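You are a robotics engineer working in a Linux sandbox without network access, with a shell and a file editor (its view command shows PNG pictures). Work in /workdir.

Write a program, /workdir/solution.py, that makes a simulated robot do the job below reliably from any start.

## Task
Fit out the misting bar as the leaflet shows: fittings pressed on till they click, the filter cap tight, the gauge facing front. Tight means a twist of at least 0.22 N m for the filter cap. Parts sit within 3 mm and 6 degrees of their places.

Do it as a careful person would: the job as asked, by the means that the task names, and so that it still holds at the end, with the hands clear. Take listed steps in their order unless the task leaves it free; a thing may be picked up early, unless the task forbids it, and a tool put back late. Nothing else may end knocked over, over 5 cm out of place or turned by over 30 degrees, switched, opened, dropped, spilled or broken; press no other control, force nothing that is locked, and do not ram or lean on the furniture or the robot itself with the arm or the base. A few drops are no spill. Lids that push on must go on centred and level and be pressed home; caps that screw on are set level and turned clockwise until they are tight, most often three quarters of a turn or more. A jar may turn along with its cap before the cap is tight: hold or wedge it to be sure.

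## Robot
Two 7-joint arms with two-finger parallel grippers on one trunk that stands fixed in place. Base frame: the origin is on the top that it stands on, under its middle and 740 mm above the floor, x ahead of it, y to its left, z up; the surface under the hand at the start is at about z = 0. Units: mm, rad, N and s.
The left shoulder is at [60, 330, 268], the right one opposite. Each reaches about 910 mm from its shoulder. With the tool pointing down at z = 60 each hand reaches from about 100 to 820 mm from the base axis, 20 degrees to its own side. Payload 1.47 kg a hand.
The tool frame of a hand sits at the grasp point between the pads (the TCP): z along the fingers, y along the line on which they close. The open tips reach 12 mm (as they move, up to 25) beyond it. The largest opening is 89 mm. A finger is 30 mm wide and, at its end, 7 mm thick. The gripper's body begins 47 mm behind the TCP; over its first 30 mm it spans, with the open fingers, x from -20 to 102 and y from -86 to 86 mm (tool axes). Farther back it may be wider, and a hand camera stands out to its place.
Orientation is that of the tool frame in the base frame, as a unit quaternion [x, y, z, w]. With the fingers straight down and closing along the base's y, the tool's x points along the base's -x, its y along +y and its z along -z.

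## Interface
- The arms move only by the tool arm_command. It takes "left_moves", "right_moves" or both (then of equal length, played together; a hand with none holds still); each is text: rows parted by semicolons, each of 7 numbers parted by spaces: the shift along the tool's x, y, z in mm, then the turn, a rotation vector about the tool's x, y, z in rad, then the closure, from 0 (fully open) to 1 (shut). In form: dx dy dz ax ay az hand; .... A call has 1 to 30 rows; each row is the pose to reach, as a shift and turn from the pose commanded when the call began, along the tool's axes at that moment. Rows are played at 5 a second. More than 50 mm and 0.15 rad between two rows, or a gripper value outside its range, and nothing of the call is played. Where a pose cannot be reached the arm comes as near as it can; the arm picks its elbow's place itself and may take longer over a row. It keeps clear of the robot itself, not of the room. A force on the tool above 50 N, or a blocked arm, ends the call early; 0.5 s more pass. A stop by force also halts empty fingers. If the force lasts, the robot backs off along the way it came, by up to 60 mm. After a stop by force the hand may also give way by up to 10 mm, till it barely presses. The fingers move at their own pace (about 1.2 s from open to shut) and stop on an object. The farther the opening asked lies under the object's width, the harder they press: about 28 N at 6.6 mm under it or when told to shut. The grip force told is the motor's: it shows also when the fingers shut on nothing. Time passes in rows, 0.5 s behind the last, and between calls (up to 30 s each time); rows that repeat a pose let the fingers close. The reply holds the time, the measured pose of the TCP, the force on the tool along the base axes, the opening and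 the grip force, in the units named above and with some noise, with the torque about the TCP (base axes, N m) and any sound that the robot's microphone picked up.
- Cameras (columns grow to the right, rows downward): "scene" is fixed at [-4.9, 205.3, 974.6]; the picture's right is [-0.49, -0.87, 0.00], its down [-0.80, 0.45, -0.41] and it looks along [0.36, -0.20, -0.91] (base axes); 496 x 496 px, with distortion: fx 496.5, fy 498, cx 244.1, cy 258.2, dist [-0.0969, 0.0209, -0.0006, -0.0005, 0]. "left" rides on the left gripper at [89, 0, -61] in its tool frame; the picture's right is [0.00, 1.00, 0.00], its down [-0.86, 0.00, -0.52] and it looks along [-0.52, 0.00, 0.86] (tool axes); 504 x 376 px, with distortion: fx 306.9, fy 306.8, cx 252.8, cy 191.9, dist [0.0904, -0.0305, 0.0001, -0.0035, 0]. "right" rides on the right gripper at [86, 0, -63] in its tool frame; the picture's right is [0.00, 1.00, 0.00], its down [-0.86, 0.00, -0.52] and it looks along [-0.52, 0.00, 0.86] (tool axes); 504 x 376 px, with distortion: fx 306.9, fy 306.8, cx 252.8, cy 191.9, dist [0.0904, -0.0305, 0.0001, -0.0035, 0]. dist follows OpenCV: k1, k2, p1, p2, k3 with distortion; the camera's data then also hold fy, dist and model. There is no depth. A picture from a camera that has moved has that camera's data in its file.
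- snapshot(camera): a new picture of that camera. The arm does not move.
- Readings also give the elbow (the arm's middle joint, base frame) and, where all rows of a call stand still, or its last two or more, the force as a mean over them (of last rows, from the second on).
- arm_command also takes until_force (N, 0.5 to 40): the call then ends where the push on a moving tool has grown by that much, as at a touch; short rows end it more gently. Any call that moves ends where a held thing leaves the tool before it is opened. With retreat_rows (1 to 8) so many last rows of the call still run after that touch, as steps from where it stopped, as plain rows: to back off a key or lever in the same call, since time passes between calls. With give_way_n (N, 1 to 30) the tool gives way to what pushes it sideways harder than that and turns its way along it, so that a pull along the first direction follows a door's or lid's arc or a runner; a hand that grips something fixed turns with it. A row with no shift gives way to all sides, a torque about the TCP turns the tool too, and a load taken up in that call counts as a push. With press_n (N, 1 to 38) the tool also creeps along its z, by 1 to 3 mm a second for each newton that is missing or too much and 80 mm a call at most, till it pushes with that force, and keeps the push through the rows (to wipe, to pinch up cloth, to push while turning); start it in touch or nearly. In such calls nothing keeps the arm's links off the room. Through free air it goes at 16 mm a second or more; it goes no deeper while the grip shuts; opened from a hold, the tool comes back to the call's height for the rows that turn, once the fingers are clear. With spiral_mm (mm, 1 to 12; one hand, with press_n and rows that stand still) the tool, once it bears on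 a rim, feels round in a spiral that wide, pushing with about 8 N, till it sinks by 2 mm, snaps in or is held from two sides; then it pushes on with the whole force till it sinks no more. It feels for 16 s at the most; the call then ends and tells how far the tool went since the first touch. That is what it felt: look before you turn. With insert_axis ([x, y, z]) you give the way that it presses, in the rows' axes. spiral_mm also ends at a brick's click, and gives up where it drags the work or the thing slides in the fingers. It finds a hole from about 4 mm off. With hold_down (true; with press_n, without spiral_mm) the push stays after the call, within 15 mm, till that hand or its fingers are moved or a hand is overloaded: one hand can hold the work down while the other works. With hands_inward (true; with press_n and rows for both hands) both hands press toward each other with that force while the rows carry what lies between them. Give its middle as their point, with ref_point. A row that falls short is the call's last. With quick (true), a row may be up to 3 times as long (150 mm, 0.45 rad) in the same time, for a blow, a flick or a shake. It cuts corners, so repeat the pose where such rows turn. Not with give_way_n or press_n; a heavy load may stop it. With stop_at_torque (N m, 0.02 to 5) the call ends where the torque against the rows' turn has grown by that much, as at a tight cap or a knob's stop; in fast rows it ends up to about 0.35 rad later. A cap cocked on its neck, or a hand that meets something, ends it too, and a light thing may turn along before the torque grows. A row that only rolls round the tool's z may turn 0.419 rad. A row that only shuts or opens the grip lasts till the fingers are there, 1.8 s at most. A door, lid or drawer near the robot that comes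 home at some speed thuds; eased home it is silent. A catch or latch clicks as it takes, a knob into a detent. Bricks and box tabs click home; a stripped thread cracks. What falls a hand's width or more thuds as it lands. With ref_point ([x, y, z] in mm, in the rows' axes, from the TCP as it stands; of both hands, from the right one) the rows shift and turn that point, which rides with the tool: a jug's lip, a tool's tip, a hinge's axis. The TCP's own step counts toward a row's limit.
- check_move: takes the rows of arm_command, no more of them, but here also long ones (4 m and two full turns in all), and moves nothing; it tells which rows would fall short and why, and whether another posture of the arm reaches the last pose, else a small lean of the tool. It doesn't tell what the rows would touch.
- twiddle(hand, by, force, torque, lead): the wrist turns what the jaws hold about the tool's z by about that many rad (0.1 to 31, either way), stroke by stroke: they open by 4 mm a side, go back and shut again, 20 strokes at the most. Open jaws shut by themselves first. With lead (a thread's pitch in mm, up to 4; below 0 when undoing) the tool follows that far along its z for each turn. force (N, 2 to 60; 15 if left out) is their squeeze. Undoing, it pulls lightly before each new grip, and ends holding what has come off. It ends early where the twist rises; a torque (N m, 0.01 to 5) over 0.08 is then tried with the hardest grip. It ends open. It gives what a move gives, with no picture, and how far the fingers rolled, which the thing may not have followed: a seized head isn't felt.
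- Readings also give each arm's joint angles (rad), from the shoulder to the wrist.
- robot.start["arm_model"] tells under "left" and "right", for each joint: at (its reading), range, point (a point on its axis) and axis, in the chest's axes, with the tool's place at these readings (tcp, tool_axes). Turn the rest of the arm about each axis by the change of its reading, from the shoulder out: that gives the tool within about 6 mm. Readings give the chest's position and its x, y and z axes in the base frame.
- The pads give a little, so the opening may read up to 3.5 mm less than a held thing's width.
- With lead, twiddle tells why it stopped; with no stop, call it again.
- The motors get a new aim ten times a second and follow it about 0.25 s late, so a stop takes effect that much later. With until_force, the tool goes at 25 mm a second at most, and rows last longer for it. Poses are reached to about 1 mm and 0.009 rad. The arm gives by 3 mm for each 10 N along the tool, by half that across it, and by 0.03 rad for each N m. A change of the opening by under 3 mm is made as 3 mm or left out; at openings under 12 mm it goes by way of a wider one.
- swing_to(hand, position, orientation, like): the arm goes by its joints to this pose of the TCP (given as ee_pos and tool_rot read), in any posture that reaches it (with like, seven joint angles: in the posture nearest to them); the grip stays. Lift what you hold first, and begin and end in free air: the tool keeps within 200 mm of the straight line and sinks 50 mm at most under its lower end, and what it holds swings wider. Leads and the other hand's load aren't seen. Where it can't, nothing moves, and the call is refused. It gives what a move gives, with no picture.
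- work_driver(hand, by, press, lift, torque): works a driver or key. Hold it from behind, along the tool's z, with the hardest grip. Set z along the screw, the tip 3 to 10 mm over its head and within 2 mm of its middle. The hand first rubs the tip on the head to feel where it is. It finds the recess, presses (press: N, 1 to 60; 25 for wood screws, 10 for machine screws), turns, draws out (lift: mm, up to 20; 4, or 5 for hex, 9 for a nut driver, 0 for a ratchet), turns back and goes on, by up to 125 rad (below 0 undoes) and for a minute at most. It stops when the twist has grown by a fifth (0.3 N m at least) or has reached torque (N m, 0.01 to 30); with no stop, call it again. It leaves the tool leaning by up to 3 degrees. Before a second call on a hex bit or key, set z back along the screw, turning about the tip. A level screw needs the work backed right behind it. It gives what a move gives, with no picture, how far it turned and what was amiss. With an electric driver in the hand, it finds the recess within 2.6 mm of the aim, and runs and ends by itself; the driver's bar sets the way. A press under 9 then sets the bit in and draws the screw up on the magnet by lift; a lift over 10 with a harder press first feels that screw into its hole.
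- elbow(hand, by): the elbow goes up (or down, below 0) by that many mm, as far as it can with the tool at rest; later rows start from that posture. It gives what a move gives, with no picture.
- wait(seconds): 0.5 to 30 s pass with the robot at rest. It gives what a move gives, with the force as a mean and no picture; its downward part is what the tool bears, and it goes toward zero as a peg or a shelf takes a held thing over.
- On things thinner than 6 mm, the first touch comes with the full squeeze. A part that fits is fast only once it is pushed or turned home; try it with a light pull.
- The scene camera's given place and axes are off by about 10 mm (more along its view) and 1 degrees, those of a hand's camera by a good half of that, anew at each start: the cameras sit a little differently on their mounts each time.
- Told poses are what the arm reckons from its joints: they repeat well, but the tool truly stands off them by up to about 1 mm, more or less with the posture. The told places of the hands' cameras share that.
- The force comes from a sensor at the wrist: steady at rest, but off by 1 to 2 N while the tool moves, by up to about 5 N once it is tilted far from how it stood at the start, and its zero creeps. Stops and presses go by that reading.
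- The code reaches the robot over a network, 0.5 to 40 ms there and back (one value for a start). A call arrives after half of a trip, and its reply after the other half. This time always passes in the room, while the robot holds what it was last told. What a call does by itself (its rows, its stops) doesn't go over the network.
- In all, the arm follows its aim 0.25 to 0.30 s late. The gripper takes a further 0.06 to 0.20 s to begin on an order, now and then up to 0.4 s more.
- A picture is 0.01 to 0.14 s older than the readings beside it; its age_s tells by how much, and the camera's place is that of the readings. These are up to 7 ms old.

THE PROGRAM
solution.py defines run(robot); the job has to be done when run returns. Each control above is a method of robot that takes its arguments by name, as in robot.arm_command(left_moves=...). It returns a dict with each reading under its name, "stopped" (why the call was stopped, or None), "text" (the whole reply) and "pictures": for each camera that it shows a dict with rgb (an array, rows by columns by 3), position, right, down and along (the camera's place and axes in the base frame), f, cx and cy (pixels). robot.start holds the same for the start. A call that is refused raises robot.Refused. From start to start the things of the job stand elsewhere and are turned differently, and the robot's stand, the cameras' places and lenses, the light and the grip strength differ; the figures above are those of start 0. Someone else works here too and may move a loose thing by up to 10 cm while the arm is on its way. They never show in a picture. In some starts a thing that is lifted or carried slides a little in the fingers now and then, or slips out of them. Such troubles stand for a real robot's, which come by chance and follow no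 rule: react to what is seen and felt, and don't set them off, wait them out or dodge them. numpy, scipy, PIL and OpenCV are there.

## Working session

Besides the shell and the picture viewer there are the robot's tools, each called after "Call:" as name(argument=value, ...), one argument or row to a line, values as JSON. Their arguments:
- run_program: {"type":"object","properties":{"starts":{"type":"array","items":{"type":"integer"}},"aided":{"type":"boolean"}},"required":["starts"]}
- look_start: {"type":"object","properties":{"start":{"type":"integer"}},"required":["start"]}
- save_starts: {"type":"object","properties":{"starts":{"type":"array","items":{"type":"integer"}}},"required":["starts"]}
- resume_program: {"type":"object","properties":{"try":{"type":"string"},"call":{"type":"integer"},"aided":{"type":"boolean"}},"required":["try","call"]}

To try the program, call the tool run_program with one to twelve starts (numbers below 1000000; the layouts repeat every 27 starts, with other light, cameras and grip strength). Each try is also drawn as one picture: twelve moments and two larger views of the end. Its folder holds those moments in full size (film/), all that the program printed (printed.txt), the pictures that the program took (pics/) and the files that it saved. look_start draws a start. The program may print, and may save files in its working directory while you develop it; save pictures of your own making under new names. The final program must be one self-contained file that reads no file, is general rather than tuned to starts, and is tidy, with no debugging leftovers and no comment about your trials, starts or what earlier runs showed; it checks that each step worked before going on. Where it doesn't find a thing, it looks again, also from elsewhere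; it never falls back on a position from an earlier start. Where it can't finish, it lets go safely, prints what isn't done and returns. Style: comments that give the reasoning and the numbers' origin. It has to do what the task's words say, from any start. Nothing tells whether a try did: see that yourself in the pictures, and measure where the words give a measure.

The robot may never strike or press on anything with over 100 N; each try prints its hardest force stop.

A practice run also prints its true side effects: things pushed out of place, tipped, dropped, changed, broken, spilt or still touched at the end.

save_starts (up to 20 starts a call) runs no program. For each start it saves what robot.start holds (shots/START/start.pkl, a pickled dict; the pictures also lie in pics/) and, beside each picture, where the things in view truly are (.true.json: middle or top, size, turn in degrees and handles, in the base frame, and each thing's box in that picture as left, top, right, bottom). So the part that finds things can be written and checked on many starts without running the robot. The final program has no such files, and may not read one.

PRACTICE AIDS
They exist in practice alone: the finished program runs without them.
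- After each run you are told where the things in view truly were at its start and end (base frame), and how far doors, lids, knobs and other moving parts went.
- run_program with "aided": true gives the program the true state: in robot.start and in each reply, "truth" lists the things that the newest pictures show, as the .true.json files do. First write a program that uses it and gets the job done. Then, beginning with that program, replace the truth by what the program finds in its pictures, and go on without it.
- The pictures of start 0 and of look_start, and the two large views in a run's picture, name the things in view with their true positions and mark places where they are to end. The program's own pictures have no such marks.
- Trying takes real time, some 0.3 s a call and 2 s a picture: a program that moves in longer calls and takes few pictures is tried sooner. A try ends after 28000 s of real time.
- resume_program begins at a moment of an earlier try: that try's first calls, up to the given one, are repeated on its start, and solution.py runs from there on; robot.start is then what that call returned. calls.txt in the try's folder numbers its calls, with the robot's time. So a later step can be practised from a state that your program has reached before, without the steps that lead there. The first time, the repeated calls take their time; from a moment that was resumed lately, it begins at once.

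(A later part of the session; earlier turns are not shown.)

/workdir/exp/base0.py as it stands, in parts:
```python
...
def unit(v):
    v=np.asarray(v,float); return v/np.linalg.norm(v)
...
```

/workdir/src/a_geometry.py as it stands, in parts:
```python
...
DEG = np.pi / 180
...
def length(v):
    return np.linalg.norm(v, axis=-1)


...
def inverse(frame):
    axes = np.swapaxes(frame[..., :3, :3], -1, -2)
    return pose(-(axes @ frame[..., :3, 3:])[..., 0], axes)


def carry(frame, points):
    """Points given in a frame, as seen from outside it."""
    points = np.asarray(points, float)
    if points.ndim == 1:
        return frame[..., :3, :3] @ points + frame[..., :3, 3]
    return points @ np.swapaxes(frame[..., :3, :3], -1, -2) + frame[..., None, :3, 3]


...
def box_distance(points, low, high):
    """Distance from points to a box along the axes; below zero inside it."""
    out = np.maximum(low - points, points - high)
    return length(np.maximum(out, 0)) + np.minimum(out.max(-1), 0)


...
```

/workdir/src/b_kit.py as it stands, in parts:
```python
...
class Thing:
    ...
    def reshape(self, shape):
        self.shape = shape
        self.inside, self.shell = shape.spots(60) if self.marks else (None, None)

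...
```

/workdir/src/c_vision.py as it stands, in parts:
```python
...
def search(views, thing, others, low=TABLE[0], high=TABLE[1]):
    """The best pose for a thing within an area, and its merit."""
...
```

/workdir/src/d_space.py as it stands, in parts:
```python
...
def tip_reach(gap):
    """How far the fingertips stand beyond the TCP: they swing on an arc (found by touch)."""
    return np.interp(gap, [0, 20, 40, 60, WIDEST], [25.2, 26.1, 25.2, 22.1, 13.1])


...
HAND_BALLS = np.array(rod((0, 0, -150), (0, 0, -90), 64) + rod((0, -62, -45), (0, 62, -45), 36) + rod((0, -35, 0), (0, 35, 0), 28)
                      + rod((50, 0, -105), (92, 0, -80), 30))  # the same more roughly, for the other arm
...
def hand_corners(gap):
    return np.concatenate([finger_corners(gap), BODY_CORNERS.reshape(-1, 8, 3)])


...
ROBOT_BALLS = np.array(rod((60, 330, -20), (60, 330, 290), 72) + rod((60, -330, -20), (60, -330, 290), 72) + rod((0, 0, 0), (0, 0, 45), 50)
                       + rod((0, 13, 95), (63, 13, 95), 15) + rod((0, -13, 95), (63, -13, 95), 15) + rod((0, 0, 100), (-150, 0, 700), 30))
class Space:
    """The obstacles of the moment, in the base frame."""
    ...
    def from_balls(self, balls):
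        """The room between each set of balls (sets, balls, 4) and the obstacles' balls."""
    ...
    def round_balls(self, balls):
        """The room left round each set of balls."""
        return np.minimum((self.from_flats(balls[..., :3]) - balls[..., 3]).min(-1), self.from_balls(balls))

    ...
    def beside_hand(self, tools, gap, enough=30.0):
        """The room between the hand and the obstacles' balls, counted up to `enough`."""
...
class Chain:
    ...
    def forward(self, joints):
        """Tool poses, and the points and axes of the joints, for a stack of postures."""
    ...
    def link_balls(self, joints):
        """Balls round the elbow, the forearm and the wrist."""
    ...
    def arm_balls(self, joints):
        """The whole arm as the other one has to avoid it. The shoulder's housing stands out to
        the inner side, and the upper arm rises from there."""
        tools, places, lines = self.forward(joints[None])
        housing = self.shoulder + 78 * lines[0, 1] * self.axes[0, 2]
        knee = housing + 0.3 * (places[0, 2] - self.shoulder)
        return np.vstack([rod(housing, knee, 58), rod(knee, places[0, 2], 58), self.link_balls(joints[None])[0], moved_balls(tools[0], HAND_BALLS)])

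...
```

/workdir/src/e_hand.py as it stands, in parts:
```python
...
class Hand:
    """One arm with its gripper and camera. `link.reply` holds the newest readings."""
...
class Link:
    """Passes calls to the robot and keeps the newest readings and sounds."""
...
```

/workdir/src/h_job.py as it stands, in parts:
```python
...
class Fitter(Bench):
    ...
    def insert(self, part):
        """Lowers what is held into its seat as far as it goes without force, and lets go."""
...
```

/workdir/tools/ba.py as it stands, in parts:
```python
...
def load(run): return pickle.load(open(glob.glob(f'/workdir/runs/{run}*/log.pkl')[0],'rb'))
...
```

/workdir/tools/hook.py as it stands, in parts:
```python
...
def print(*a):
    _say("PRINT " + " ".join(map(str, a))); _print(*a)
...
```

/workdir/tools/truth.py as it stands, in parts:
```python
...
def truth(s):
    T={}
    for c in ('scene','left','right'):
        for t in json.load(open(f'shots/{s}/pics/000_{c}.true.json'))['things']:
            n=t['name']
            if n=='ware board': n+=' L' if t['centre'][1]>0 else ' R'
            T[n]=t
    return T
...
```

```bash
cd /workdir && cp runs/030_start0/probe.pkl data/ && cat src/[a-z]_*.py > /tmp/sol.py && cat > tools/column.py <<'E'
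import sys,pickle,re; sys.path.insert(0,'/tmp')
from sol import *
out=pickle.load(open('/workdir/data/probe.pkl','rb'))
rec=[]
for o in out:
    m=re.search(r"\(row (\d+): ([^;]*); short by ([\d.]+) mm and ([\d.]+)",o['text'])
    if not m or 'body' not in m[2] or int(m[1])<3 or float(m[4])>0.02: continue
    k=int(m[1])-1; p=o['poses'][k].copy(); d=o['ds'][k]
    way=unit((p[:3,3]-[60,330,0])*[1,1,0]); p[:3,3]+=way*min(float(m[3]),5)
    rec.append((p,o['gap'],o['z'],o['lean']))
print(len(rec),len(out))
pickle.dump(rec,open('/workdir/data/column.pkl','wb'))
if __name__=='__main__':
  names=['pad','back','link','knuck']*2+['palm','body','block','cam','stalk','wrist']
  rows=[]
  for p,gap,z,lean in rec:
    cs=hand_corners(gap)
    best=[]
    for nm,c in zip(names,cs):
        lo,hi=c.min(0),c.max(0)
        zs=np.arange(-20,400,4.); ax=np.column_stack([0*zs+60,0*zs+330,zs])
        dd=box_distance(carry(inverse(p),ax),lo,hi)
        best.append((dd.min(),nm,zs[dd.argmin()]))
    d,nm,zz=min(best); rows.append((nm,zz,d,z,gap,lean/DEG))
  for nm in sorted(set(r[0] for r in rows)):
    rs=sorted([r for r in rows if r[0]==nm],key=lambda r:r[1])
    print(nm,' '.join(f"{r[1]:.0f}:{r[2]:.0f}" for r in rs))
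E
python3 tools/column.py
```

```text
351 420
block 84:66 88:64 96:64 96:116 96:117 96:118 96:118 96:117 96:115 100:89 108:70 112:54 120:64 124:64 132:84 136:61 144:54 156:64 168:61 184:54 196:60 196:62 196:62 196:64 196:63 196:62 196:61 200:59 208:60 208:66 232:49 244:60 248:57 248:62 248:67 248:66 248:63 248:61 252:58 256:61 260:66 268:66 292:49 308:47 308:41 308:42 308:44 308:43 308:43 308:40 312:40
body 80:73 92:111 92:111 104:86 108:66 140:66 204:55 244:50 244:52 252:56 304:37 304:52 312:45 316:55
cam 76:71 80:88 80:109 80:69 96:102 100:62 108:64 108:56 112:66 124:64 124:56 128:62 128:64 128:90 136:64 140:56 140:65 140:65 152:55 156:64 156:76 160:62 160:58 168:55 168:64 176:51 180:65 180:62 180:61 184:59 184:53 188:76 196:61 204:56 208:49 208:53 220:49 224:48 228:51 228:68 232:59 232:54 232:61 244:55 248:62 260:49 260:53 272:58 272:48 276:68 288:51 292:50 292:38 292:46 296:52 328:28 360:31
knuck 44:102 44:107 48:114 52:97 56:62 60:83 60:83 60:56 64:66 64:72 68:69 68:80 72:100 72:97 76:65 80:73 80:72 84:82 84:69 88:74 92:69 92:67 92:64 96:62 96:68 96:80 100:64 104:66 104:57 108:73 112:72 116:79 116:82 116:66 120:64 120:64 124:58 124:67 124:69 124:67 128:64 136:66 136:57 140:73 140:72 144:73 144:78 144:67 148:79 148:64 152:61 156:53 156:64 156:58 160:59 160:58 160:57 164:52 164:61 164:57 168:54 176:47 180:64 180:56 180:64 184:72 188:65 192:73 192:67 196:52 196:59 196:64 200:57 204:52 204:58 208:49 208:45 212:58 212:57 212:57 220:54 224:42 228:60 228:52 232:67 236:56 236:68 244:47 244:55 252:67 252:57 256:52 256:69 260:63 264:57 268:49 268:45 272:58 272:57 272:52 280:54 284:42 288:64 288:56 296:56 296:60 304:48 304:55 316:61
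link 28:75 48:69 76:72 116:61 128:73 168:61 180:73 228:58
pad -16:67 0:55 4:72 8:70 12:70 16:67 16:64 16:67 24:72 28:74 32:81 32:81 32:78 36:77 36:77 40:85 40:84 40:85 40:79 44:71 44:83 44:82 44:81 44:85 56:81 56:83 56:83 60:81 60:76 60:83 64:77 64:81 64:77 64:78 68:84 68:84 68:79 72:71 72:83 72:85 76:81 76:85 84:80 84:81 88:83 88:76 92:81 92:80 92:83 96:72 96:80 100:80 100:79 104:70 104:71 108:71 112:74 112:73 116:71 116:74 116:72 120:68 124:67 128:66 132:71 132:70 136:71 136:67 140:70 140:68 144:69 156:71 156:71 160:71 160:73 160:68 164:73 164:71 164:72 176:67 180:61 180:64 184:61 188:69 192:65 192:60 196:67 208:66 212:64 212:63 240:60 244:67 244:56 248:59 252:61 252:65 268:66 272:68
palm 68:67 100:62 128:57 168:57 172:53 220:58 220:47 280:52 280:51
wrist 172:113 320:58 320:59 380:53 380:54
```

```bash
cd /workdir && cat > tools/column2.py <<'E'
import sys,pickle,re; sys.path.insert(0,'/tmp')
from sol import *
rec=pickle.load(open('/workdir/data/column.pkl','rb'))
P=np.array([r[0] for r in rec]); G=np.array([r[1] for r in rec],float); Z=np.array([r[2] for r in rec]); LE=np.array([r[3] for r in rec])/DEG
# direction of the column and its distance, in the tool frame
d=length((P[:,:3,3]-[60,330,0])[:,:2])
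for z in (20,50,80,120,170,230):
    print('z',z)
    for i in np.flatnonzero((Z==z)&(LE>=44)):
        to=P[i,:3,:3].T@unit((np.array([60,330,0])-P[i,:3,3])*[1,1,0])
        if to[2]>0.55: print(f"   gap {G[i]:.0f} lean {LE[i]:.0f} d {d[i]:.0f} dir {to.round(2)} tipz {carry(P[i],(0,0,25))[2]:.0f}")
E
python3 tools/column2.py | head -100
```

```text
z 20
   gap 88 lean 75 d 115 dir [-0.    0.73  0.68] tipz 14
   gap 30 lean 75 d 100 dir [0.27 0.03 0.96] tipz 14
   gap 0 lean 45 d 94 dir [ 0.77 -0.1   0.63] tipz 2
   gap 60 lean 45 d 125 dir [-0.29  0.67  0.69] tipz 2
   gap 30 lean 75 d 108 dir [-0.7   0.4   0.59] tipz 14
   gap 0 lean 45 d 94 dir [-0.2  -0.68  0.71] tipz 2
   gap 0 lean 60 d 93 dir [-0.42 -0.42  0.81] tipz 7
   gap 60 lean 45 d 129 dir [ 0.06 -0.83  0.56] tipz 2
   gap 60 lean 75 d 119 dir [-0.1  -0.46  0.88] tipz 14
   gap 60 lean 45 d 125 dir [-0.37 -0.62  0.69] tipz 2
   gap 0 lean 60 d 95 dir [ 0.74 -0.24  0.63] tipz 7
   gap 60 lean 60 d 120 dir [0.03 0.66 0.75] tipz 7
   gap 88 lean 75 d 115 dir [ 0.1  -0.47  0.88] tipz 14
z 50
   gap 88 lean 75 d 115 dir [-0.    0.73  0.68] tipz 44
   gap 30 lean 75 d 109 dir [0.27 0.03 0.96] tipz 44
   gap 0 lean 45 d 110 dir [ 0.77 -0.1   0.63] tipz 32
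   gap 60 lean 45 d 125 dir [-0.29  0.67  0.69] tipz 32
   gap 30 lean 75 d 110 dir [-0.7   0.4   0.59] tipz 44
   gap 0 lean 45 d 109 dir [-0.2  -0.68  0.71] tipz 32
   gap 0 lean 60 d 110 dir [-0.42 -0.42  0.81] tipz 38
   gap 60 lean 45 d 129 dir [ 0.06 -0.83  0.56] tipz 32
   gap 60 lean 75 d 119 dir [-0.1  -0.46  0.88] tipz 44
   gap 60 lean 45 d 125 dir [-0.37 -0.62  0.69] tipz 32
   gap 0 lean 60 d 114 dir [ 0.74 -0.24  0.63] tipz 38
   gap 60 lean 60 d 120 dir [0.03 0.66 0.75] tipz 38
   gap 88 lean 75 d 115 dir [ 0.1  -0.47  0.88] tipz 44
z 80
   gap 88 lean 75 d 114 dir [-0.    0.73  0.68] tipz 74
   gap 30 lean 75 d 108 dir [0.27 0.03 0.96] tipz 74
   gap 0 lean 45 d 110 dir [ 0.77 -0.1   0.63] tipz 62
   gap 60 lean 45 d 125 dir [-0.29  0.67  0.69] tipz 62
   gap 30 lean 75 d 110 dir [-0.7   0.4   0.59] tipz 74
   gap 0 lean 45 d 108 dir [-0.2  -0.68  0.71] tipz 62
   gap 0 lean 60 d 110 dir [-0.42 -0.42  0.81] tipz 68
   gap 60 lean 45 d 125 dir [ 0.06 -0.83  0.56] tipz 62
   gap 60 lean 75 d 115 dir [-0.1  -0.46  0.88] tipz 74
   gap 60 lean 45 d 124 dir [-0.37 -0.62  0.69] tipz 62
   gap 0 lean 60 d 114 dir [ 0.74 -0.24  0.63] tipz 68
   gap 60 lean 60 d 120 dir [0.03 0.66 0.75] tipz 68
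   gap 88 lean 60 d 98 dir [-0.68  0.05  0.73] tipz 68
   gap 88 lean 75 d 100 dir [ 0.1  -0.47  0.88] tipz 74
z 120
   gap 88 lean 75 d 113 dir [-0.    0.73  0.68] tipz 114
   gap 30 lean 75 d 95 dir [0.27 0.03 0.96] tipz 114
   gap 0 lean 45 d 100 dir [ 0.77 -0.1   0.63] tipz 102
   gap 60 lean 45 d 115 dir [-0.29  0.67  0.69] tipz 102
   gap 30 lean 75 d 100 dir [-0.7   0.4   0.59] tipz 114
   gap 0 lean 45 d 95 dir [-0.2  -0.68  0.71] tipz 102
   gap 0 lean 60 d 103 dir [-0.42 -0.42  0.81] tipz 108
   gap 60 lean 45 d 118 dir [ 0.06 -0.83  0.56] tipz 102
   gap 60 lean 75 d 105 dir [-0.1  -0.46  0.88] tipz 114
   gap 60 lean 45 d 114 dir [-0.37 -0.62  0.69] tipz 102
   gap 0 lean 60 d 100 dir [ 0.74 -0.24  0.63] tipz 108
   gap 60 lean 60 d 109 dir [0.03 0.66 0.75] tipz 108
   gap 88 lean 60 d 95 dir [-0.68  0.05  0.73] tipz 108
   gap 88 lean 75 d 100 dir [ 0.1  -0.47  0.88] tipz 114
z 170
   gap 88 lean 75 d 109 dir [-0.    0.73  0.68] tipz 164
   gap 30 lean 75 d 94 dir [0.27 0.03 0.96] tipz 164
   gap 0 lean 45 d 100 dir [ 0.77 -0.1   0.63] tipz 152
   gap 60 lean 45 d 105 dir [-0.29  0.67  0.69] tipz 152
   gap 30 lean 75 d 98 dir [-0.7   0.4   0.59] tipz 164
   gap 0 lean 45 d 95 dir [-0.2  -0.68  0.71] tipz 152
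   gap 0 lean 60 d 100 dir [-0.42 -0.42  0.81] tipz 158
   gap 60 lean 45 d 114 dir [ 0.06 -0.83  0.56] tipz 152
   gap 60 lean 75 d 95 dir [-0.1  -0.46  0.88] tipz 164
   gap 60 lean 45 d 105 dir [-0.37 -0.62  0.69] tipz 152
   gap 0 lean 60 d 100 dir [ 0.74 -0.24  0.63] tipz 158
   gap 60 lean 60 d 110 dir [0.03 0.66 0.75] tipz 158
   gap 88 lean 75 d 95 dir [ 0.1  -0.47  0.88] tipz 164
z 230
   gap 88 lean 75 d 104 dir [-0.    0.73  0.68] tipz 224
   gap 60 lean 45 d 104 dir [-0.29  0.67  0.69] tipz 212
   gap 60 lean 45 d 105 dir [ 0.06 -0.83  0.56] tipz 212
   gap 60 lean 75 d 100 dir [-0.1  -0.46  0.88] tipz 224
   gap 60 lean 45 d 100 dir [-0.37 -0.62  0.69] tipz 212
   gap 60 lean 60 d 100 dir [0.03 0.66 0.75] tipz 218
   gap 88 lean 75 d 100 dir [ 0.1  -0.47  0.88] tipz 224
```

```bash
cd /workdir && cat > tools/column3.py <<'E'
import sys,pickle,re; sys.path.insert(0,'/tmp')
from sol import *
rec=pickle.load(open('/workdir/data/column.pkl','rb'))
P=np.array([r[0] for r in rec]); G=np.array([r[1] for r in rec],float); Z=np.array([r[2] for r in rec]); LE=np.array([r[3] for r in rec])/DEG
def model(x, parts=False):
    col=x[:10].reshape(5,2); f=x[10:22].reshape(3,4); body=x[22:].reshape(-1,4)
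    balls=[]
    for a,b,r,c in f:
        for s in (1,-1): balls.append(np.column_stack([0*G,s*(c*G/2+a),tip_reach(G)*min(c,1)+b,0*G+r]))
    for u,v,w,r in body:
        for s in (1,-1): balls.append(np.tile([u,s*v,w,r],(len(G),1)))
    B=np.stack(balls,1); C=(P[:,None,:3,:3]@B[...,:3,None])[...,0]+P[:,None,:3,3]
    cc=np.column_stack([col[:,0]*0+60,col[:,0]*0+330,col[:,0]])
    D=length(C[:,:,None]-cc)-B[...,3:]-col[:,1]
    if parts: return D.min(2).argmin(1)//2, D.min(1).argmin(1)
    return D.min((1,2))
x0=np.r_[62,70,120,55,170,55,230,52,300,50, 3,-10,20,1, 8,-35,20,1, 30,-65,20,1, 0,25,-70,35, 0,10,-120,48, 0,0,-170,48, 88,0,-80,25, -45,0,-98,22,0,0,-220,48].astype(float)
sc=np.r_[[10,10]*5,[10,10,10,.2]*3,[15]*24]
best=None
rng=np.random.default_rng(0)
for t in range(12):
    r=least_squares(lambda x:np.r_[model(x)/1.5,(x-x0)/sc*0.5],x0+sc*rng.normal(size=len(x0))*0.4*(t>0),loss='cauchy',x_scale=sc,max_nfev=100)
    if best is None or r.cost<best.cost: best=r
x=best.x; print(best.cost); print(x[:10].reshape(5,2).round(1)); print(x[10:22].reshape(3,4).round(1)); print(x[22:].reshape(-1,4).round(1))
e=model(x); hp,cp=model(x,True); print(np.percentile(e,[1,5,25,50,75,90,95,99]).round(1))
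for k in range(9): print(k,(hp==k).sum(),np.percentile(e[hp==k],[0,10,50,90,100]).round(1) if (hp==k).any() else '')
for i in np.flatnonzero(e>8): print(Z[i],LE[i].round(),G[i],e[i].round(),hp[i],cp[i],length((P[i,:3,3]-[60,330,0])[:2]).round(),(P[i,:3,:3].T@unit((np.array([60,330,0])-P[i,:3,3])*[1,1,0])).round(2), P[i,2,:3].round(2))
E
python3 tools/column3.py
```

```text
275.96747438199384
[[ 63.7  71.5]
 [127.3  60.9]
 [155.2  60.2]
 [198.5  56.7]
 [271.5  56. ]]
[[ -0.4 -13.5  30.4   0.9]
 [  8.  -35.   20.    1. ]
 [ 38.7 -67.4  29.4   0.7]]
[[   5.5   15.3  -82.3   56.6]
 [   0.    10.  -120.    48. ]
 [  -0.     0.  -170.    48. ]
 [  93.1   -0.   -82.    28.6]
 [ -52.4    6.4  -92.9   17.4]
 [   0.     0.  -220.    48. ]]
[-9.1 -6.7 -2.2 -0.   2.1  6.5 21.7 47.4]
0 169 [-11.6  -4.6  -0.1   4.8  10.7]
1 0 
2 68 [-11.5  -6.5   0.1  19.5  39.7]
3 25 [-7.5 -5.3 -0.2  3.8 47.5]
4 0 
5 0 
6 48 [-9.  -6.6  0.1 12.8 41.3]
7 41 [-4.4 -1.4  0.1 46.6 48.4]
8 0 
230 60.0 88.0 11.0 0 4 130.0 [0.15 0.95 0.28] [-0.82  0.27 -0.5 ]
170 45.0 0.0 11.0 6 4 105.0 [ 0.92 -0.08  0.38] [ 0.23 -0.67 -0.71]
20 15.0 30.0 20.0 2 0 170.0 [-0.17  0.99 -0.02] [ 0.26  0.03 -0.97]
50 15.0 30.0 23.0 2 0 168.0 [-0.17  0.99 -0.02] [ 0.26  0.03 -0.97]
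20 0.0 88.0 10.0 2 0 179.0 [-0.1   0.99  0.  ] [ 0.  0. -1.]
20 0.0 88.0 13.0 2 0 179.0 [-0.24  0.97  0.  ] [ 0.  0. -1.]
20 0.0 0.0 48.0 3 0 179.0 [-0.64  0.77  0.  ] [ 0.  0. -1.]
20 15.0 88.0 26.0 7 1 145.0 [-0.88 -0.47  0.08] [-0.18  0.18 -0.97]
50 15.0 88.0 21.0 7 2 140.0 [-0.88 -0.47  0.08] [-0.18  0.18 -0.97]
20 0.0 60.0 38.0 6 0 180.0 [0.7  0.72 0.  ] [ 0.  0. -1.]
230 75.0 88.0 10.0 0 4 115.0 [0.88 0.47 0.04] [-0.44  0.86 -0.26]
20 0.0 30.0 18.0 6 0 179.0 [0.85 0.53 0.  ] [ 0.  0. -1.]
20 0.0 30.0 34.0 6 0 179.0 [0.72 0.69 0.  ] [ 0.  0. -1.]
20 15.0 60.0 22.0 2 0 140.0 [-0.86  0.5   0.1 ] [ 0.04  0.26 -0.97]
20 15.0 30.0 8.0 7 1 114.0 [-0.95 -0.21  0.23] [-0.2  -0.16 -0.97]
20 0.0 88.0 48.0 7 0 179.0 [-0.94  0.35  0.  ] [ 0.  0. -1.]
230 75.0 0.0 9.0 3 4 99.0 [-0.99 -0.09 -0.13] [-0.05  0.96 -0.26]
20 0.0 0.0 48.0 7 0 180.0 [-0.98  0.2   0.  ] [ 0.  0. -1.]
20 0.0 60.0 19.0 2 0 179.0 [0.13 0.99 0.  ] [ 0.  0. -1.]
20 0.0 0.0 47.0 7 0 179.0 [-1.   -0.07  0.  ] [ 0.  0. -1.]
20 15.0 30.0 29.0 2 0 175.0 [-0.26 -0.97 -0.01] [-0.25  0.07 -0.97]
50 15.0 30.0 23.0 2 0 165.0 [-0.26 -0.97 -0.01] [-0.25  0.07 -0.97]
20 0.0 0.0 47.0 7 0 180.0 [-0.99 -0.1   0.  ] [ 0.  0. -1.]
20 0.0 30.0 40.0 2 0 179.0 [-0.55 -0.84  0.  ] [ 0.  0. -1.]
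20 0.0 30.0 30.0 2 0 180.0 [ 0.06 -1.    0.  ] [ 0.  0. -1.]
20 0.0 0.0 47.0 7 0 179.0 [-1.   0.1  0. ] [ 0.  0. -1.]
20 75.0 30.0 41.0 6 0 174.0 [ 0.75 -0.64  0.14] [ 0.65  0.71 -0.26]
50 75.0 30.0 35.0 6 1 160.0 [ 0.75 -0.64  0.14] [ 0.65  0.71 -0.26]
20 0.0 0.0 47.0 7 0 179.0 [-0.96  0.26  0.  ] [ 0.  0. -1.]
```

```bash
cd /workdir && cat tools/truth.py; python3 - <<'E'
import sys; sys.path.insert(0,'tools')
from truth import truth
import numpy as np
rows=[]
for n in range(40):
    T=truth(n)
    for t in (T.values() if isinstance(T,dict) else T):
        c=np.array(t['centre'])
        for y in (330,-330):
            d=np.hypot(c[0]-60,c[1]-y)
            if d<165: rows.append((round(d),n,t['name'],t['centre'],t['yaw'],t['tilt']))
        d=np.hypot(c[0],c[1])
        if d<170: rows.append((round(d),n,'MAST '+t['name'],t['centre'],t['yaw'],t['tilt']))
for r in sorted(rows): print(r)
E
```

```text
import json,glob
def truth(s):
    T={}
    for c in ('scene','left','right'):
        for t in json.load(open(f'shots/{s}/pics/000_{c}.true.json'))['things']:
            n=t['name']
            if n=='ware board': n+=' L' if t['centre'][1]>0 else ' R'
            T[n]=t
    return T
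if __name__=='__main__':
    names=sorted({n for s in range(27) for n in truth(s)})
    for n in names:
        print('==',n)
        out=[]
        for s in list(range(29)):
            t=truth(s).get(n)
            if t: out.append(f"{s}:({t['centre'][0]:.0f},{t['centre'][1]:.0f},{t['centre'][2]:.0f}) y{t.get('yaw',0):.0f} t{t.get('tilt')}"+''.join(f' {k}={v}' for k,v in t.items() if k not in('name','centre','size','yaw','tilt','foot_top_z','box')))
        print({tuple(truth(s)[n].get('size',[])) for s in range(27) if n in truth(s)})
        print('; '.join(out))
(106, 3, 'hose coupling', [166.0, 338.0, 13.0], 158.0, 90)
(106, 30, 'hose coupling', [166.0, 338.0, 13.0], 158.0, 90)
(109, 2, 'hose coupling', [167.0, 310.0, 13.0], -134.0, 90)
(109, 29, 'hose coupling', [167.0, 310.0, 13.0], -134.0, 90)
(116, 24, 'red riser pipe', [145.0, 251.0, 10.0], -19.0, 92)
(117, 26, 'tap grip', [175.0, 310.0, 15.0], 56.0, 28)
(124, 11, 'red riser pipe', [179.0, 294.0, 10.0], 52.0, 92)
(124, 38, 'red riser pipe', [179.0, 294.0, 10.0], 52.0, 92)
(130, 8, 'red mist nozzle', [187.0, 303.0, 14.0], 92.0, 72)
(130, 35, 'red mist nozzle', [187.0, 303.0, 14.0], 92.0, 72)
(132, 13, 'tap grip', [185.0, 287.0, 15.0], 42.0, 30)
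(133, 4, 'yellow mist nozzle', [171.0, 256.0, 9.0], -163.0, 91)
(133, 31, 'yellow mist nozzle', [171.0, 256.0, 9.0], -163.0, 91)
(134, 0, 'hose coupling', [173.0, 258.0, 13.0], -177.0, 90)
(134, 22, 'green mist nozzle', [134.0, 442.0, 9.0], -2.0, 91)
(137, 15, 'red riser pipe', [196.0, 345.0, 19.0], 30.0, 92)
(139, 23, 'yellow mist nozzle', [192.0, 286.0, 18.0], 68.0, 91)
(141, 34, 'hose coupling', [200.0, 348.0, 21.0], -54.0, 90)
(143, 9, 'red mist nozzle', [169.0, 237.0, 9.0], -139.0, 90)
(143, 12, 'red mist nozzle', [193.0, 277.0, 16.0], -173.0, 128)
(143, 39, 'red mist nozzle', [193.0, 277.0, 16.0], -173.0, 128)
(144, 17, 'end stopper', [198.0, -288.0, 20.0], 38.0, 99)
(146, 18, 'tap grip', [196.0, 276.0, 17.0], -50.0, 0)
(146, 22, 'red riser pipe', [199.0, 374.0, 17.0], -36.0, 97)
(147, 23, 'red riser pipe', [206.0, 347.0, 19.0], 9.0, 92)
(149, 16, 'red riser pipe', [182.0, 244.0, 15.0], -163.0, 104)
(153, 17, 'yellow mist nozzle', [197.0, 263.0, 18.0], 78.0, 91)
(156, 17, 'filter screen', [209.0, -377.0, 34.0], 2.0, 0)
(157, 8, 'red riser pipe', [217.0, 326.0, 19.0], -94.0, 93)
(157, 35, 'red riser pipe', [217.0, 326.0, 19.0], -94.0, 93)
(158, 21, 'filter screen', [209.0, -384.0, 34.0], 126.0, 0)
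(162, 15, 'green mist nozzle', [211.0, 270.0, 18.0], -174.0, 90)
(164, 15, 'end stopper', [205.0, -253.0, 20.0], 10.0, 99)
(164, 20, 'filter screen', [224.0, -342.0, 34.0], 141.0, 0)
(165, 24, 'hose coupling', [224.0, 312.0, 21.0], -90.0, 90)
```

```bash
cd /workdir && cat > tools/refusals.py <<'E'
import sys,pickle,re,glob,collections; sys.path.insert(0,'/tmp')
from sol import *
class R: pass
rows=[]
for run in sys.argv[1:]:
  for d in glob.glob(f'/workdir/runs/{run}*'):
    s,log=pickle.load(open(d+'/log.pkl','rb'))
    r=R(); r.start=s; link=Link(r); H={k:Hand(k,link) for k in ('left','right')}
    for i,(n,k,rep) in enumerate(log):
        if n=='swing_to':
            h=H[k['hand']]; o=H['left' if k['hand']=='right' else 'right']
            goal=np.array(k['like']); js=np.linspace(h.joints,goal,15)
            sp=Space([],o.chain.arm_balls(o.joints),-1e4)
            tools=h.chain.forward(js)[0]
            hand=sp.beside_hand(tools,h.gap,200); links=sp.round_balls(h.chain.link_balls(js))
            up=np.array([sp.from_balls(h.chain.arm_balls(j)[None,:8])[0] for j in js])
            own=[]
            for j,t in zip(js,tools):
                b=h.chain.arm_balls(j); nb=len(b)-9-len(HAND_BALLS)
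                own.append(Space([],b[:nb],-1e4).beside_hand(t[None],h.gap,200)[0])
            own=np.array(own)
            col=Space([],ROBOT_BALLS,-1e4).beside_hand(tools,h.gap,200)
            rows.append((isinstance(rep,str) and rep[:25],d[-10:],i,k['hand'][0],hand.min(),hand[-1],links.min(),links[-1],up.min(),own.min(),own[-1],col.min(),goal.round(1)))
        if not isinstance(rep,str) and 'left_ee_pos' in rep: link.reply=rep
ok=np.array([r[4:12] for r in rows if not r[0]])
print('accepted',len(ok)); print('hand min/end links min/end upper own min/end col'); print(np.percentile(ok,[0,0.3,1,3,10],axis=0).round())
last=None
for r in rows:
    if r[0] and (last is None or (r[-1]!=last).any()): print(r[:4],np.round(r[4:12]),r[-1]); last=r[-1]
E
python3 tools/refusals.py 025 2>&1 | cut -c1-200 | head -90
```

```text
accepted 2321
hand min/end links min/end upper own min/end col
[[-75. -69.  -9.  -9. -16.   7.   7. -10.]
 [  3.  13.   4.  14. -12.  19.  27.   6.]
 [ 14.  22.  20.  29.  -6.  44.  68.   9.]
 [ 22.  31.  36.  52.   3.  76. 105.  30.]
 [ 35.  59.  74. 101.  36. 135. 168.  56.]]
('it found no way there; no', '25_start12', 614, 'r') [ 31.  31.  22.  22.  43. 200. 200. 190.] [ 1.1  0.2  0.   1.6 -0.2  1.7 -1. ]
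('it found no way there; no', '25_start12', 619, 'r') [-41. -41.  60.  60. 105. 200. 200. 198.] [ 1.1 -0.5  0.   2.   0.   1.7 -1. ]
('it found no way there; no', '25_start12', 621, 'r') [ 24.  24.  22.  22.  99. 200. 200. 190.] [ 1.1  0.2  0.   1.6 -0.2  1.7 -1.4]
('it found no way there; no', '25_start12', 627, 'r') [ 48.  48. 119. 119.  91. 200. 200. 200.] [ 0.9 -0.3  0.   1.8 -0.5  1.5 -1.7]
('it found no way there; no', '25_start12', 629, 'r') [ 44.  44. 129. 129.  56. 189. 200. 200.] [ 0.9 -0.1 -0.2  1.6 -0.3  2.2 -1.6]
('it found no way there; no', '25_start12', 630, 'r') [139. 200. 130. 130.  56. 189. 200. 200.] [ 0.6 -0.1  0.   1.6 -1.2  0.4  0.6]
('it found no way there; no', '25_start12', 633, 'r') [ 34.  34.  22.  22. 100. 200. 200. 200.] [ 1.1  0.2  0.   1.6 -0.2  1.7 -0.7]
('it found no way there; no', '25_start12', 638, 'r') [-40. -40.  60.  60.  59. 200. 200. 200.] [ 1.1 -0.5  0.   2.   0.   1.7 -0.7]
('it found no way there; no', '25_start12', 639, 'r') [ 22.  22.  30.  30.  59. 200. 200. 165.] [ 1.1  0.3  0.   1.3 -0.2  1.9 -1. ]
('it found no way there; no', '25_start12', 646, 'r') [-60. -60.  55.  55.  56. 200. 200. 180.] [ 1.1 -0.5  0.   2.   0.   1.7 -1. ]
('it found no way there; no', '25_start12', 647, 'r') [ 24.  24.  22.  22.  56. 200. 200. 200.] [ 1.1  0.2  0.   1.6 -0.2  1.7 -0.3]
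('it found no way there; no', '25_start12', 654, 'r') [-40. -40.  59.  59.  61. 200. 200. 200.] [ 1.1 -0.5  0.   2.   0.   1.7 -0.3]
('it found no way there; no', '25_start12', 695, 'r') [ 32.  32.  22.  22.  40. 200. 200. 190.] [ 1.1  0.2  0.   1.6 -0.2  1.7 -1. ]
('it found no way there; no', '25_start12', 700, 'r') [-39. -39.  59.  59. 104. 200. 200. 198.] [ 1.1 -0.5  0.   2.   0.   1.7 -1. ]
('it found no way there; no', '25_start12', 703, 'r') [ 24.  24.  22.  22.  98. 200. 200. 190.] [ 1.1  0.2  0.   1.6 -0.2  1.7 -1.4]
('it found no way there; no', '25_start12', 714, 'r') [ 36.  36.  22.  22.  97. 200. 200. 200.] [ 1.1  0.2  0.   1.6 -0.2  1.7 -0.7]
('it found no way there; no', '25_start12', 725, 'r') [ 24.  24.  22.  22.  98. 200. 200. 200.] [ 1.1  0.2  0.   1.6 -0.2  1.7 -0.3]
('it found no way there; no', '25_start12', 726, 'r') [  0.   0.  76.  76. 126. 200. 200. 200.] [ 1.  -0.3 -0.   1.8 -0.   1.7 -0.3]
('it found no way there; no', '25_start12', 727, 'r') [-17. -17.  77.  77. 126. 200. 200. 200.] [ 0.9 -0.5  0.   2.   0.   1.7 -0.3]
('it found no way there; no', '25_start12', 730, 'r') [ 24.  24.  22.  22.  98. 200. 200. 200.] [ 1.1  0.2  0.   1.6 -0.2  1.7 -0.3]
('it found no way there; no', '25_start12', 734, 'r') [ 21.  21.  29.  29.  81. 200. 200. 165.] [ 1.1  0.3  0.   1.3 -0.2  1.9 -1. ]
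('it found no way there; no', '25_start12', 735, 'r') [ -2.  -2.  74.  74. 122. 200. 200. 200.] [ 1.  -0.3  0.   1.7 -0.1  1.7 -0.7]
('it found no way there; no', '25_start12', 736, 'r') [-33. -33.  62.  62. 122. 200. 200. 200.] [ 1.  -0.5  0.   2.   0.   1.7 -0.7]
('it found no way there; no', '25_start12', 737, 'r') [-22. -22.  74.  74. 122. 200. 200. 200.] [ 1.  -0.5  0.   2.   0.   1.7 -0.4]
('it found no way there; no', '25_start12', 738, 'r') [-58. -58.  55.  55. 122. 200. 200. 180.] [ 1.1 -0.5  0.   2.   0.   1.7 -1. ]
('it found no way there; no', '25_start12', 755, 'r') [200. 200. 144. 144.  -8. 200. 200. 173.] [-0.7  0.  -0.1  1.7 -0.1  1.9 -0.9]
('it found no way there; no', '25_start12', 756, 'r') [200. 200. 152. 155. -10. 200. 200. 173.] [-0.8 -0.2 -0.   1.8 -0.1  1.8 -0.9]
('it found no way there; no', '25_start12', 757, 'r') [200. 200. 134. 157. -14. 200. 200. 173.] [-0.8 -0.5  0.   2.   0.   1.7 -0.9]
('it found no way there; no', '25_start12', 759, 'r') [200. 200.  84. 150. -12. 200. 200. 200.] [-0.8 -0.2  0.   1.8 -0.1  1.7 -0.9]
('it found no way there; no', '25_start12', 762, 'r') [200. 200. 150. 150.  -8. 200. 200. 200.] [-0.8  0.  -0.1  2.  -0.1  1.5 -0.8]
('it found no way there; no', '25_start12', 763, 'r') [187. 187. 126. 126.  -8. 200. 200. 200.] [-0.4  0.  -0.1  1.9 -0.2  1.7 -0.8]
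('it found no way there; no', '25_start12', 764, 'r') [170. 170. 149. 149.  -9. 200. 200. 200.] [-0.4 -0.2 -0.   1.9 -0.1  1.7 -0.8]
('it found no way there; no', '25_start12', 765, 'r') [167. 167. 149. 173. -11. 200. 200. 200.] [-0.4 -0.5  0.   2.   0.   1.7 -0.8]
('it found no way there; no', '25_start12', 766, 'r') [200. 200.  89.  89. -11. 200. 200. 200.] [-2.  -0.5  0.   2.   0.   1.7 -0.6]
('it found no way there; no', '25_start12', 767, 'r') [143. 143. 149. 149. -10. 200. 200. 200.] [-0.4 -0.3 -0.1  2.  -0.1  1.7 -0.8]
('it found no way there; no', '25_start12', 768, 'r') [200. 200. 136. 136.  -8. 200. 200. 200.] [-0.7  0.1 -0.1  1.8  0.1  1.8 -0.6]
('it found no way there; no', '25_start12', 769, 'r') [200. 200. 153. 153.  -9. 200. 200. 200.] [-0.7 -0.2 -0.   1.9  0.   1.7 -0.6]
('it found no way there; no', '25_start12', 770, 'r') [200. 200. 145. 163. -12. 200. 200. 200.] [-0.7 -0.5  0.   2.   0.   1.7 -0.6]
('it found no way there; no', '25_start12', 771, 'r') [200. 200.  89.  89. -11. 200. 200. 200.] [-2.  -0.5  0.   2.   0.   1.7 -0.6]
('it found no way there; no', '25_start12', 772, 'r') [193. 193. 152. 156. -10. 200. 200. 200.] [-0.7 -0.3 -0.1  2.  -0.1  1.7 -0.6]
('it found no way there; no', '25_start12', 773, 'r') [200. 200. 128. 128.  -8. 200. 200. 200.] [-0.5  0.1 -0.1  1.8 -0.1  1.7 -0.4]
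('it found no way there; no', '25_start12', 774, 'r') [184. 184. 151. 151.  -9. 200. 200. 200.] [-0.5 -0.2 -0.   1.9 -0.   1.7 -0.4]
('it found no way there; no', '25_start12', 775, 'r') [177. 177. 148. 172. -12. 200. 200. 200.] [-0.5 -0.5  0.   2.   0.   1.7 -0.4]
('it found no way there; no', '25_start12', 776, 'r') [200. 200.  89.  89. -11. 200. 200. 200.] [-2.  -0.5  0.   2.   0.   1.7 -0.6]
('it found no way there; no', '25_start12', 777, 'r') [155. 155. 152. 152. -10. 200. 200. 200.] [-0.5 -0.3 -0.1  2.  -0.1  1.7 -0.4]
('it found no way there; no', '25_start12', 778, 'r') [185. 185. 126. 126.  -8. 200. 200. 200.] [-0.4  0.  -0.1  1.9 -0.2  1.7 -0.7]
('it found no way there; no', '25_start12', 779, 'r') [168. 168. 149. 149.  -9. 200. 200. 200.] [-0.4 -0.2 -0.   1.9 -0.1  1.7 -0.7]
('it found no way there; no', '25_start12', 780, 'r') [165. 165. 149. 173. -11. 200. 200. 200.] [-0.4 -0.5  0.   2.   0.   1.7 -0.7]
('it found no way there; no', '25_start12', 781, 'r') [200. 200.  89.  89. -11. 200. 200. 200.] [-2.  -0.5  0.   2.   0.   1.7 -0.6]
('it found no way there; no', '25_start12', 782, 'r') [200. 200.  -4.  -4. -52. 200. 200. 162.] [-2.  -0.9 -0.1  2.1 -0.2  1.8 -0.7]
('it found no way there; no', '25_start12', 855, 'r') [ 32.  32.   4.   4.  64. 200. 200. 165.] [ 0.8  0.4  0.5  1.3 -0.3  2.  -0.9]
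('it found no way there; no', '25_start12', 868, 'r') [ 14.  21.   5.   5.  70. 200. 200. 165.] [ 0.8  0.3  0.5  1.3 -0.3  2.  -1.2]
('it found no way there; no', '25_start12', 881, 'r') [ 29.  32.   4.   4.  64. 200. 200. 166.] [ 0.8  0.4  0.5  1.3 -0.3  2.  -0.9]
('it found no way there; no', '25_start12', 883, 'r') [ 15.  49. -48. -48.  52. 200. 200.  84.] [ 1.   0.4  0.2  1.3  0.1  1.9 -1. ]
('it found no way there; no', '25_start12', 886, 'r') [  4.  32.   4.   4.  64. 200. 200. 166.] [ 0.8  0.4  0.5  1.3 -0.3  2.  -0.9]
('it found no way there; no', '25_start12', 893, 'r') [200. 200. 221. 320. 148. 200. 200. 200.] [ 1.1 -1.1  0.   1.7  0.1  1.4 -1.1]
('it found no way there; no', '25_start12', 903, 'r') [200. 200. 195. 195. -35. 200. 200. 174.] [-0.7  0.2 -0.   1.6 -0.1  2.  -0.3]
('it found no way there; no', '25_start12', 904, 'r') [200. 200. 209. 209. -35. 200. 200. 174.] [-0.8 -0.2 -0.   1.8 -0.1  1.9 -0.3]
('it found no way there; no', '25_start12', 905, 'r') [200. 200. 187. 202. -35. 200. 200. 174.] [-0.8 -0.5  0.   2.   0.   1.7 -0.3]
('it found no way there; no', '25_start12', 907, 'r') [200. 200. 155. 207. -34. 200. 200. 200.] [-0.8 -0.   0.   1.6 -0.1  1.8 -0.3]
('it found no way there; no', '25_start12', 908, 'r') [200. 200. 149. 207. -34. 200. 200. 200.] [-0.7 -0.5 -0.   2.  -0.   1.7 -0.3]
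('it found no way there; no', '25_start12', 909, 'r') [200. 200. 155. 207. -34. 200. 200. 200.] [-0.7 -0.  -0.   1.6 -0.2  1.8 -0.1]
('it found no way there; no', '25_start12', 910, 'r') [200. 200. 155. 210. -34. 200. 200. 200.] [-0.8 -0.3 -0.   1.8 -0.1  1.8 -0.1]
('it found no way there; no', '25_start12', 911, 'r') [200. 200. 149. 202. -34. 200. 200. 200.] [-0.8 -0.5  0.   2.   0.   1.7 -0.1]
('it found no way there; no', '25_start12', 913, 'r') [200. 200. 154. 207. -35. 200. 200. 200.] [-0.8 -0.   0.   1.6 -0.1  1.8 -0.1]
('it found no way there; no', '25_start12', 914, 'r') [200. 200. 149. 207. -35. 200. 200. 200.] [-0.7 -0.5 -0.   2.  -0.   1.7 -0.1]
('it found no way there; no', '25_start12', 915, 'r') [200. 200. 154. 206. -35. 200. 200. 200.] [-0.8  0.1 -0.   1.5 -0.1  1.9 -0.5]
('it found no way there; no', '25_start12', 916, 'r') [200. 200. 154. 209. -35. 200. 200. 200.] [-0.9 -0.2 -0.   1.7 -0.   1.8 -0.5]
('it found no way there; no', '25_start12', 917, 'r') [200. 200. 149. 195. -35. 200. 200. 200.] [-0.9 -0.5  0.   2.   0.   1.7 -0.5]
('it found no way there; no', '25_start12', 919, 'r') [200. 200. 154. 207. -35. 200. 200. 200.] [-0.9  0.1  0.   1.5 -0.   1.9 -0.5]
('it found no way there; no', '25_start12', 920, 'r') [200. 200. 149. 200. -35. 200. 200. 200.] [-0.8 -0.5 -0.   2.  -0.   1.7 -0.5]
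('it found no way there; no', '25_start12', 921, 'r') [200. 200. 154. 206. -35. 200. 200. 200.] [-0.8  0.1 -0.   1.5 -0.1  1.9 -0.3]
('it found no way there; no', '25_start12', 922, 'r') [200. 200. 154. 209. -35. 200. 200. 200.] [-0.9 -0.2 -0.   1.7 -0.   1.8 -0.3]
('it found no way there; no', '25_start12', 923, 'r') [200. 200. 149. 195. -35. 200. 200. 200.] [-0.9 -0.5  0.   2.   0.   1.7 -0.3]
('it found no way there; no', '25_start12', 925, 'r') [200. 200. 154. 207. -35. 200. 200. 200.] [-0.9  0.1  0.   1.5 -0.   1.9 -0.3]
('it found no way there; no', '25_start12', 926, 'r') [200. 200. 149. 200. -35. 200. 200. 200.] [-0.8 -0.5 -0.   2.  -0.   1.7 -0.3]
('it found no way there; no', '25_start12', 927, 'r') [200. 200. 154. 206. -35. 200. 200. 200.] [-0.8  0.1 -0.   1.5 -0.1  1.9 -0.6]
('it found no way there; no', '25_start12', 928, 'r') [200. 200. 154. 209. -35. 200. 200. 200.] [-0.9 -0.2 -0.   1.7 -0.   1.8 -0.6]
('it found no way there; no', '25_start12', 929, 'r') [200. 200. 149. 194. -35. 200. 200. 200.] [-0.9 -0.5  0.   2.   0.   1.7 -0.6]
('it found no way there; no', '25_start12', 931, 'r') [200. 200. 155. 207. -35. 200. 200. 200.] [-0.9  0.1  0.   1.5 -0.   1.9 -0.6]
('it found no way there; no', '25_start12', 932, 'r') [200. 200. 149. 198. -35. 200. 200. 200.] [-0.9 -0.5 -0.   2.  -0.   1.7 -0.6]
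('it found no way there; no', '25_start12', 948, 'r') [200. 200. 196. 196. -36. 200. 200. 174.] [-0.7  0.2 -0.   1.6 -0.1  2.  -0.2]
('it found no way there; no', '25_start12', 949, 'r') [200. 200. 209. 209. -36. 200. 200. 174.] [-0.8 -0.2 -0.   1.8 -0.1  1.9 -0.2]
```

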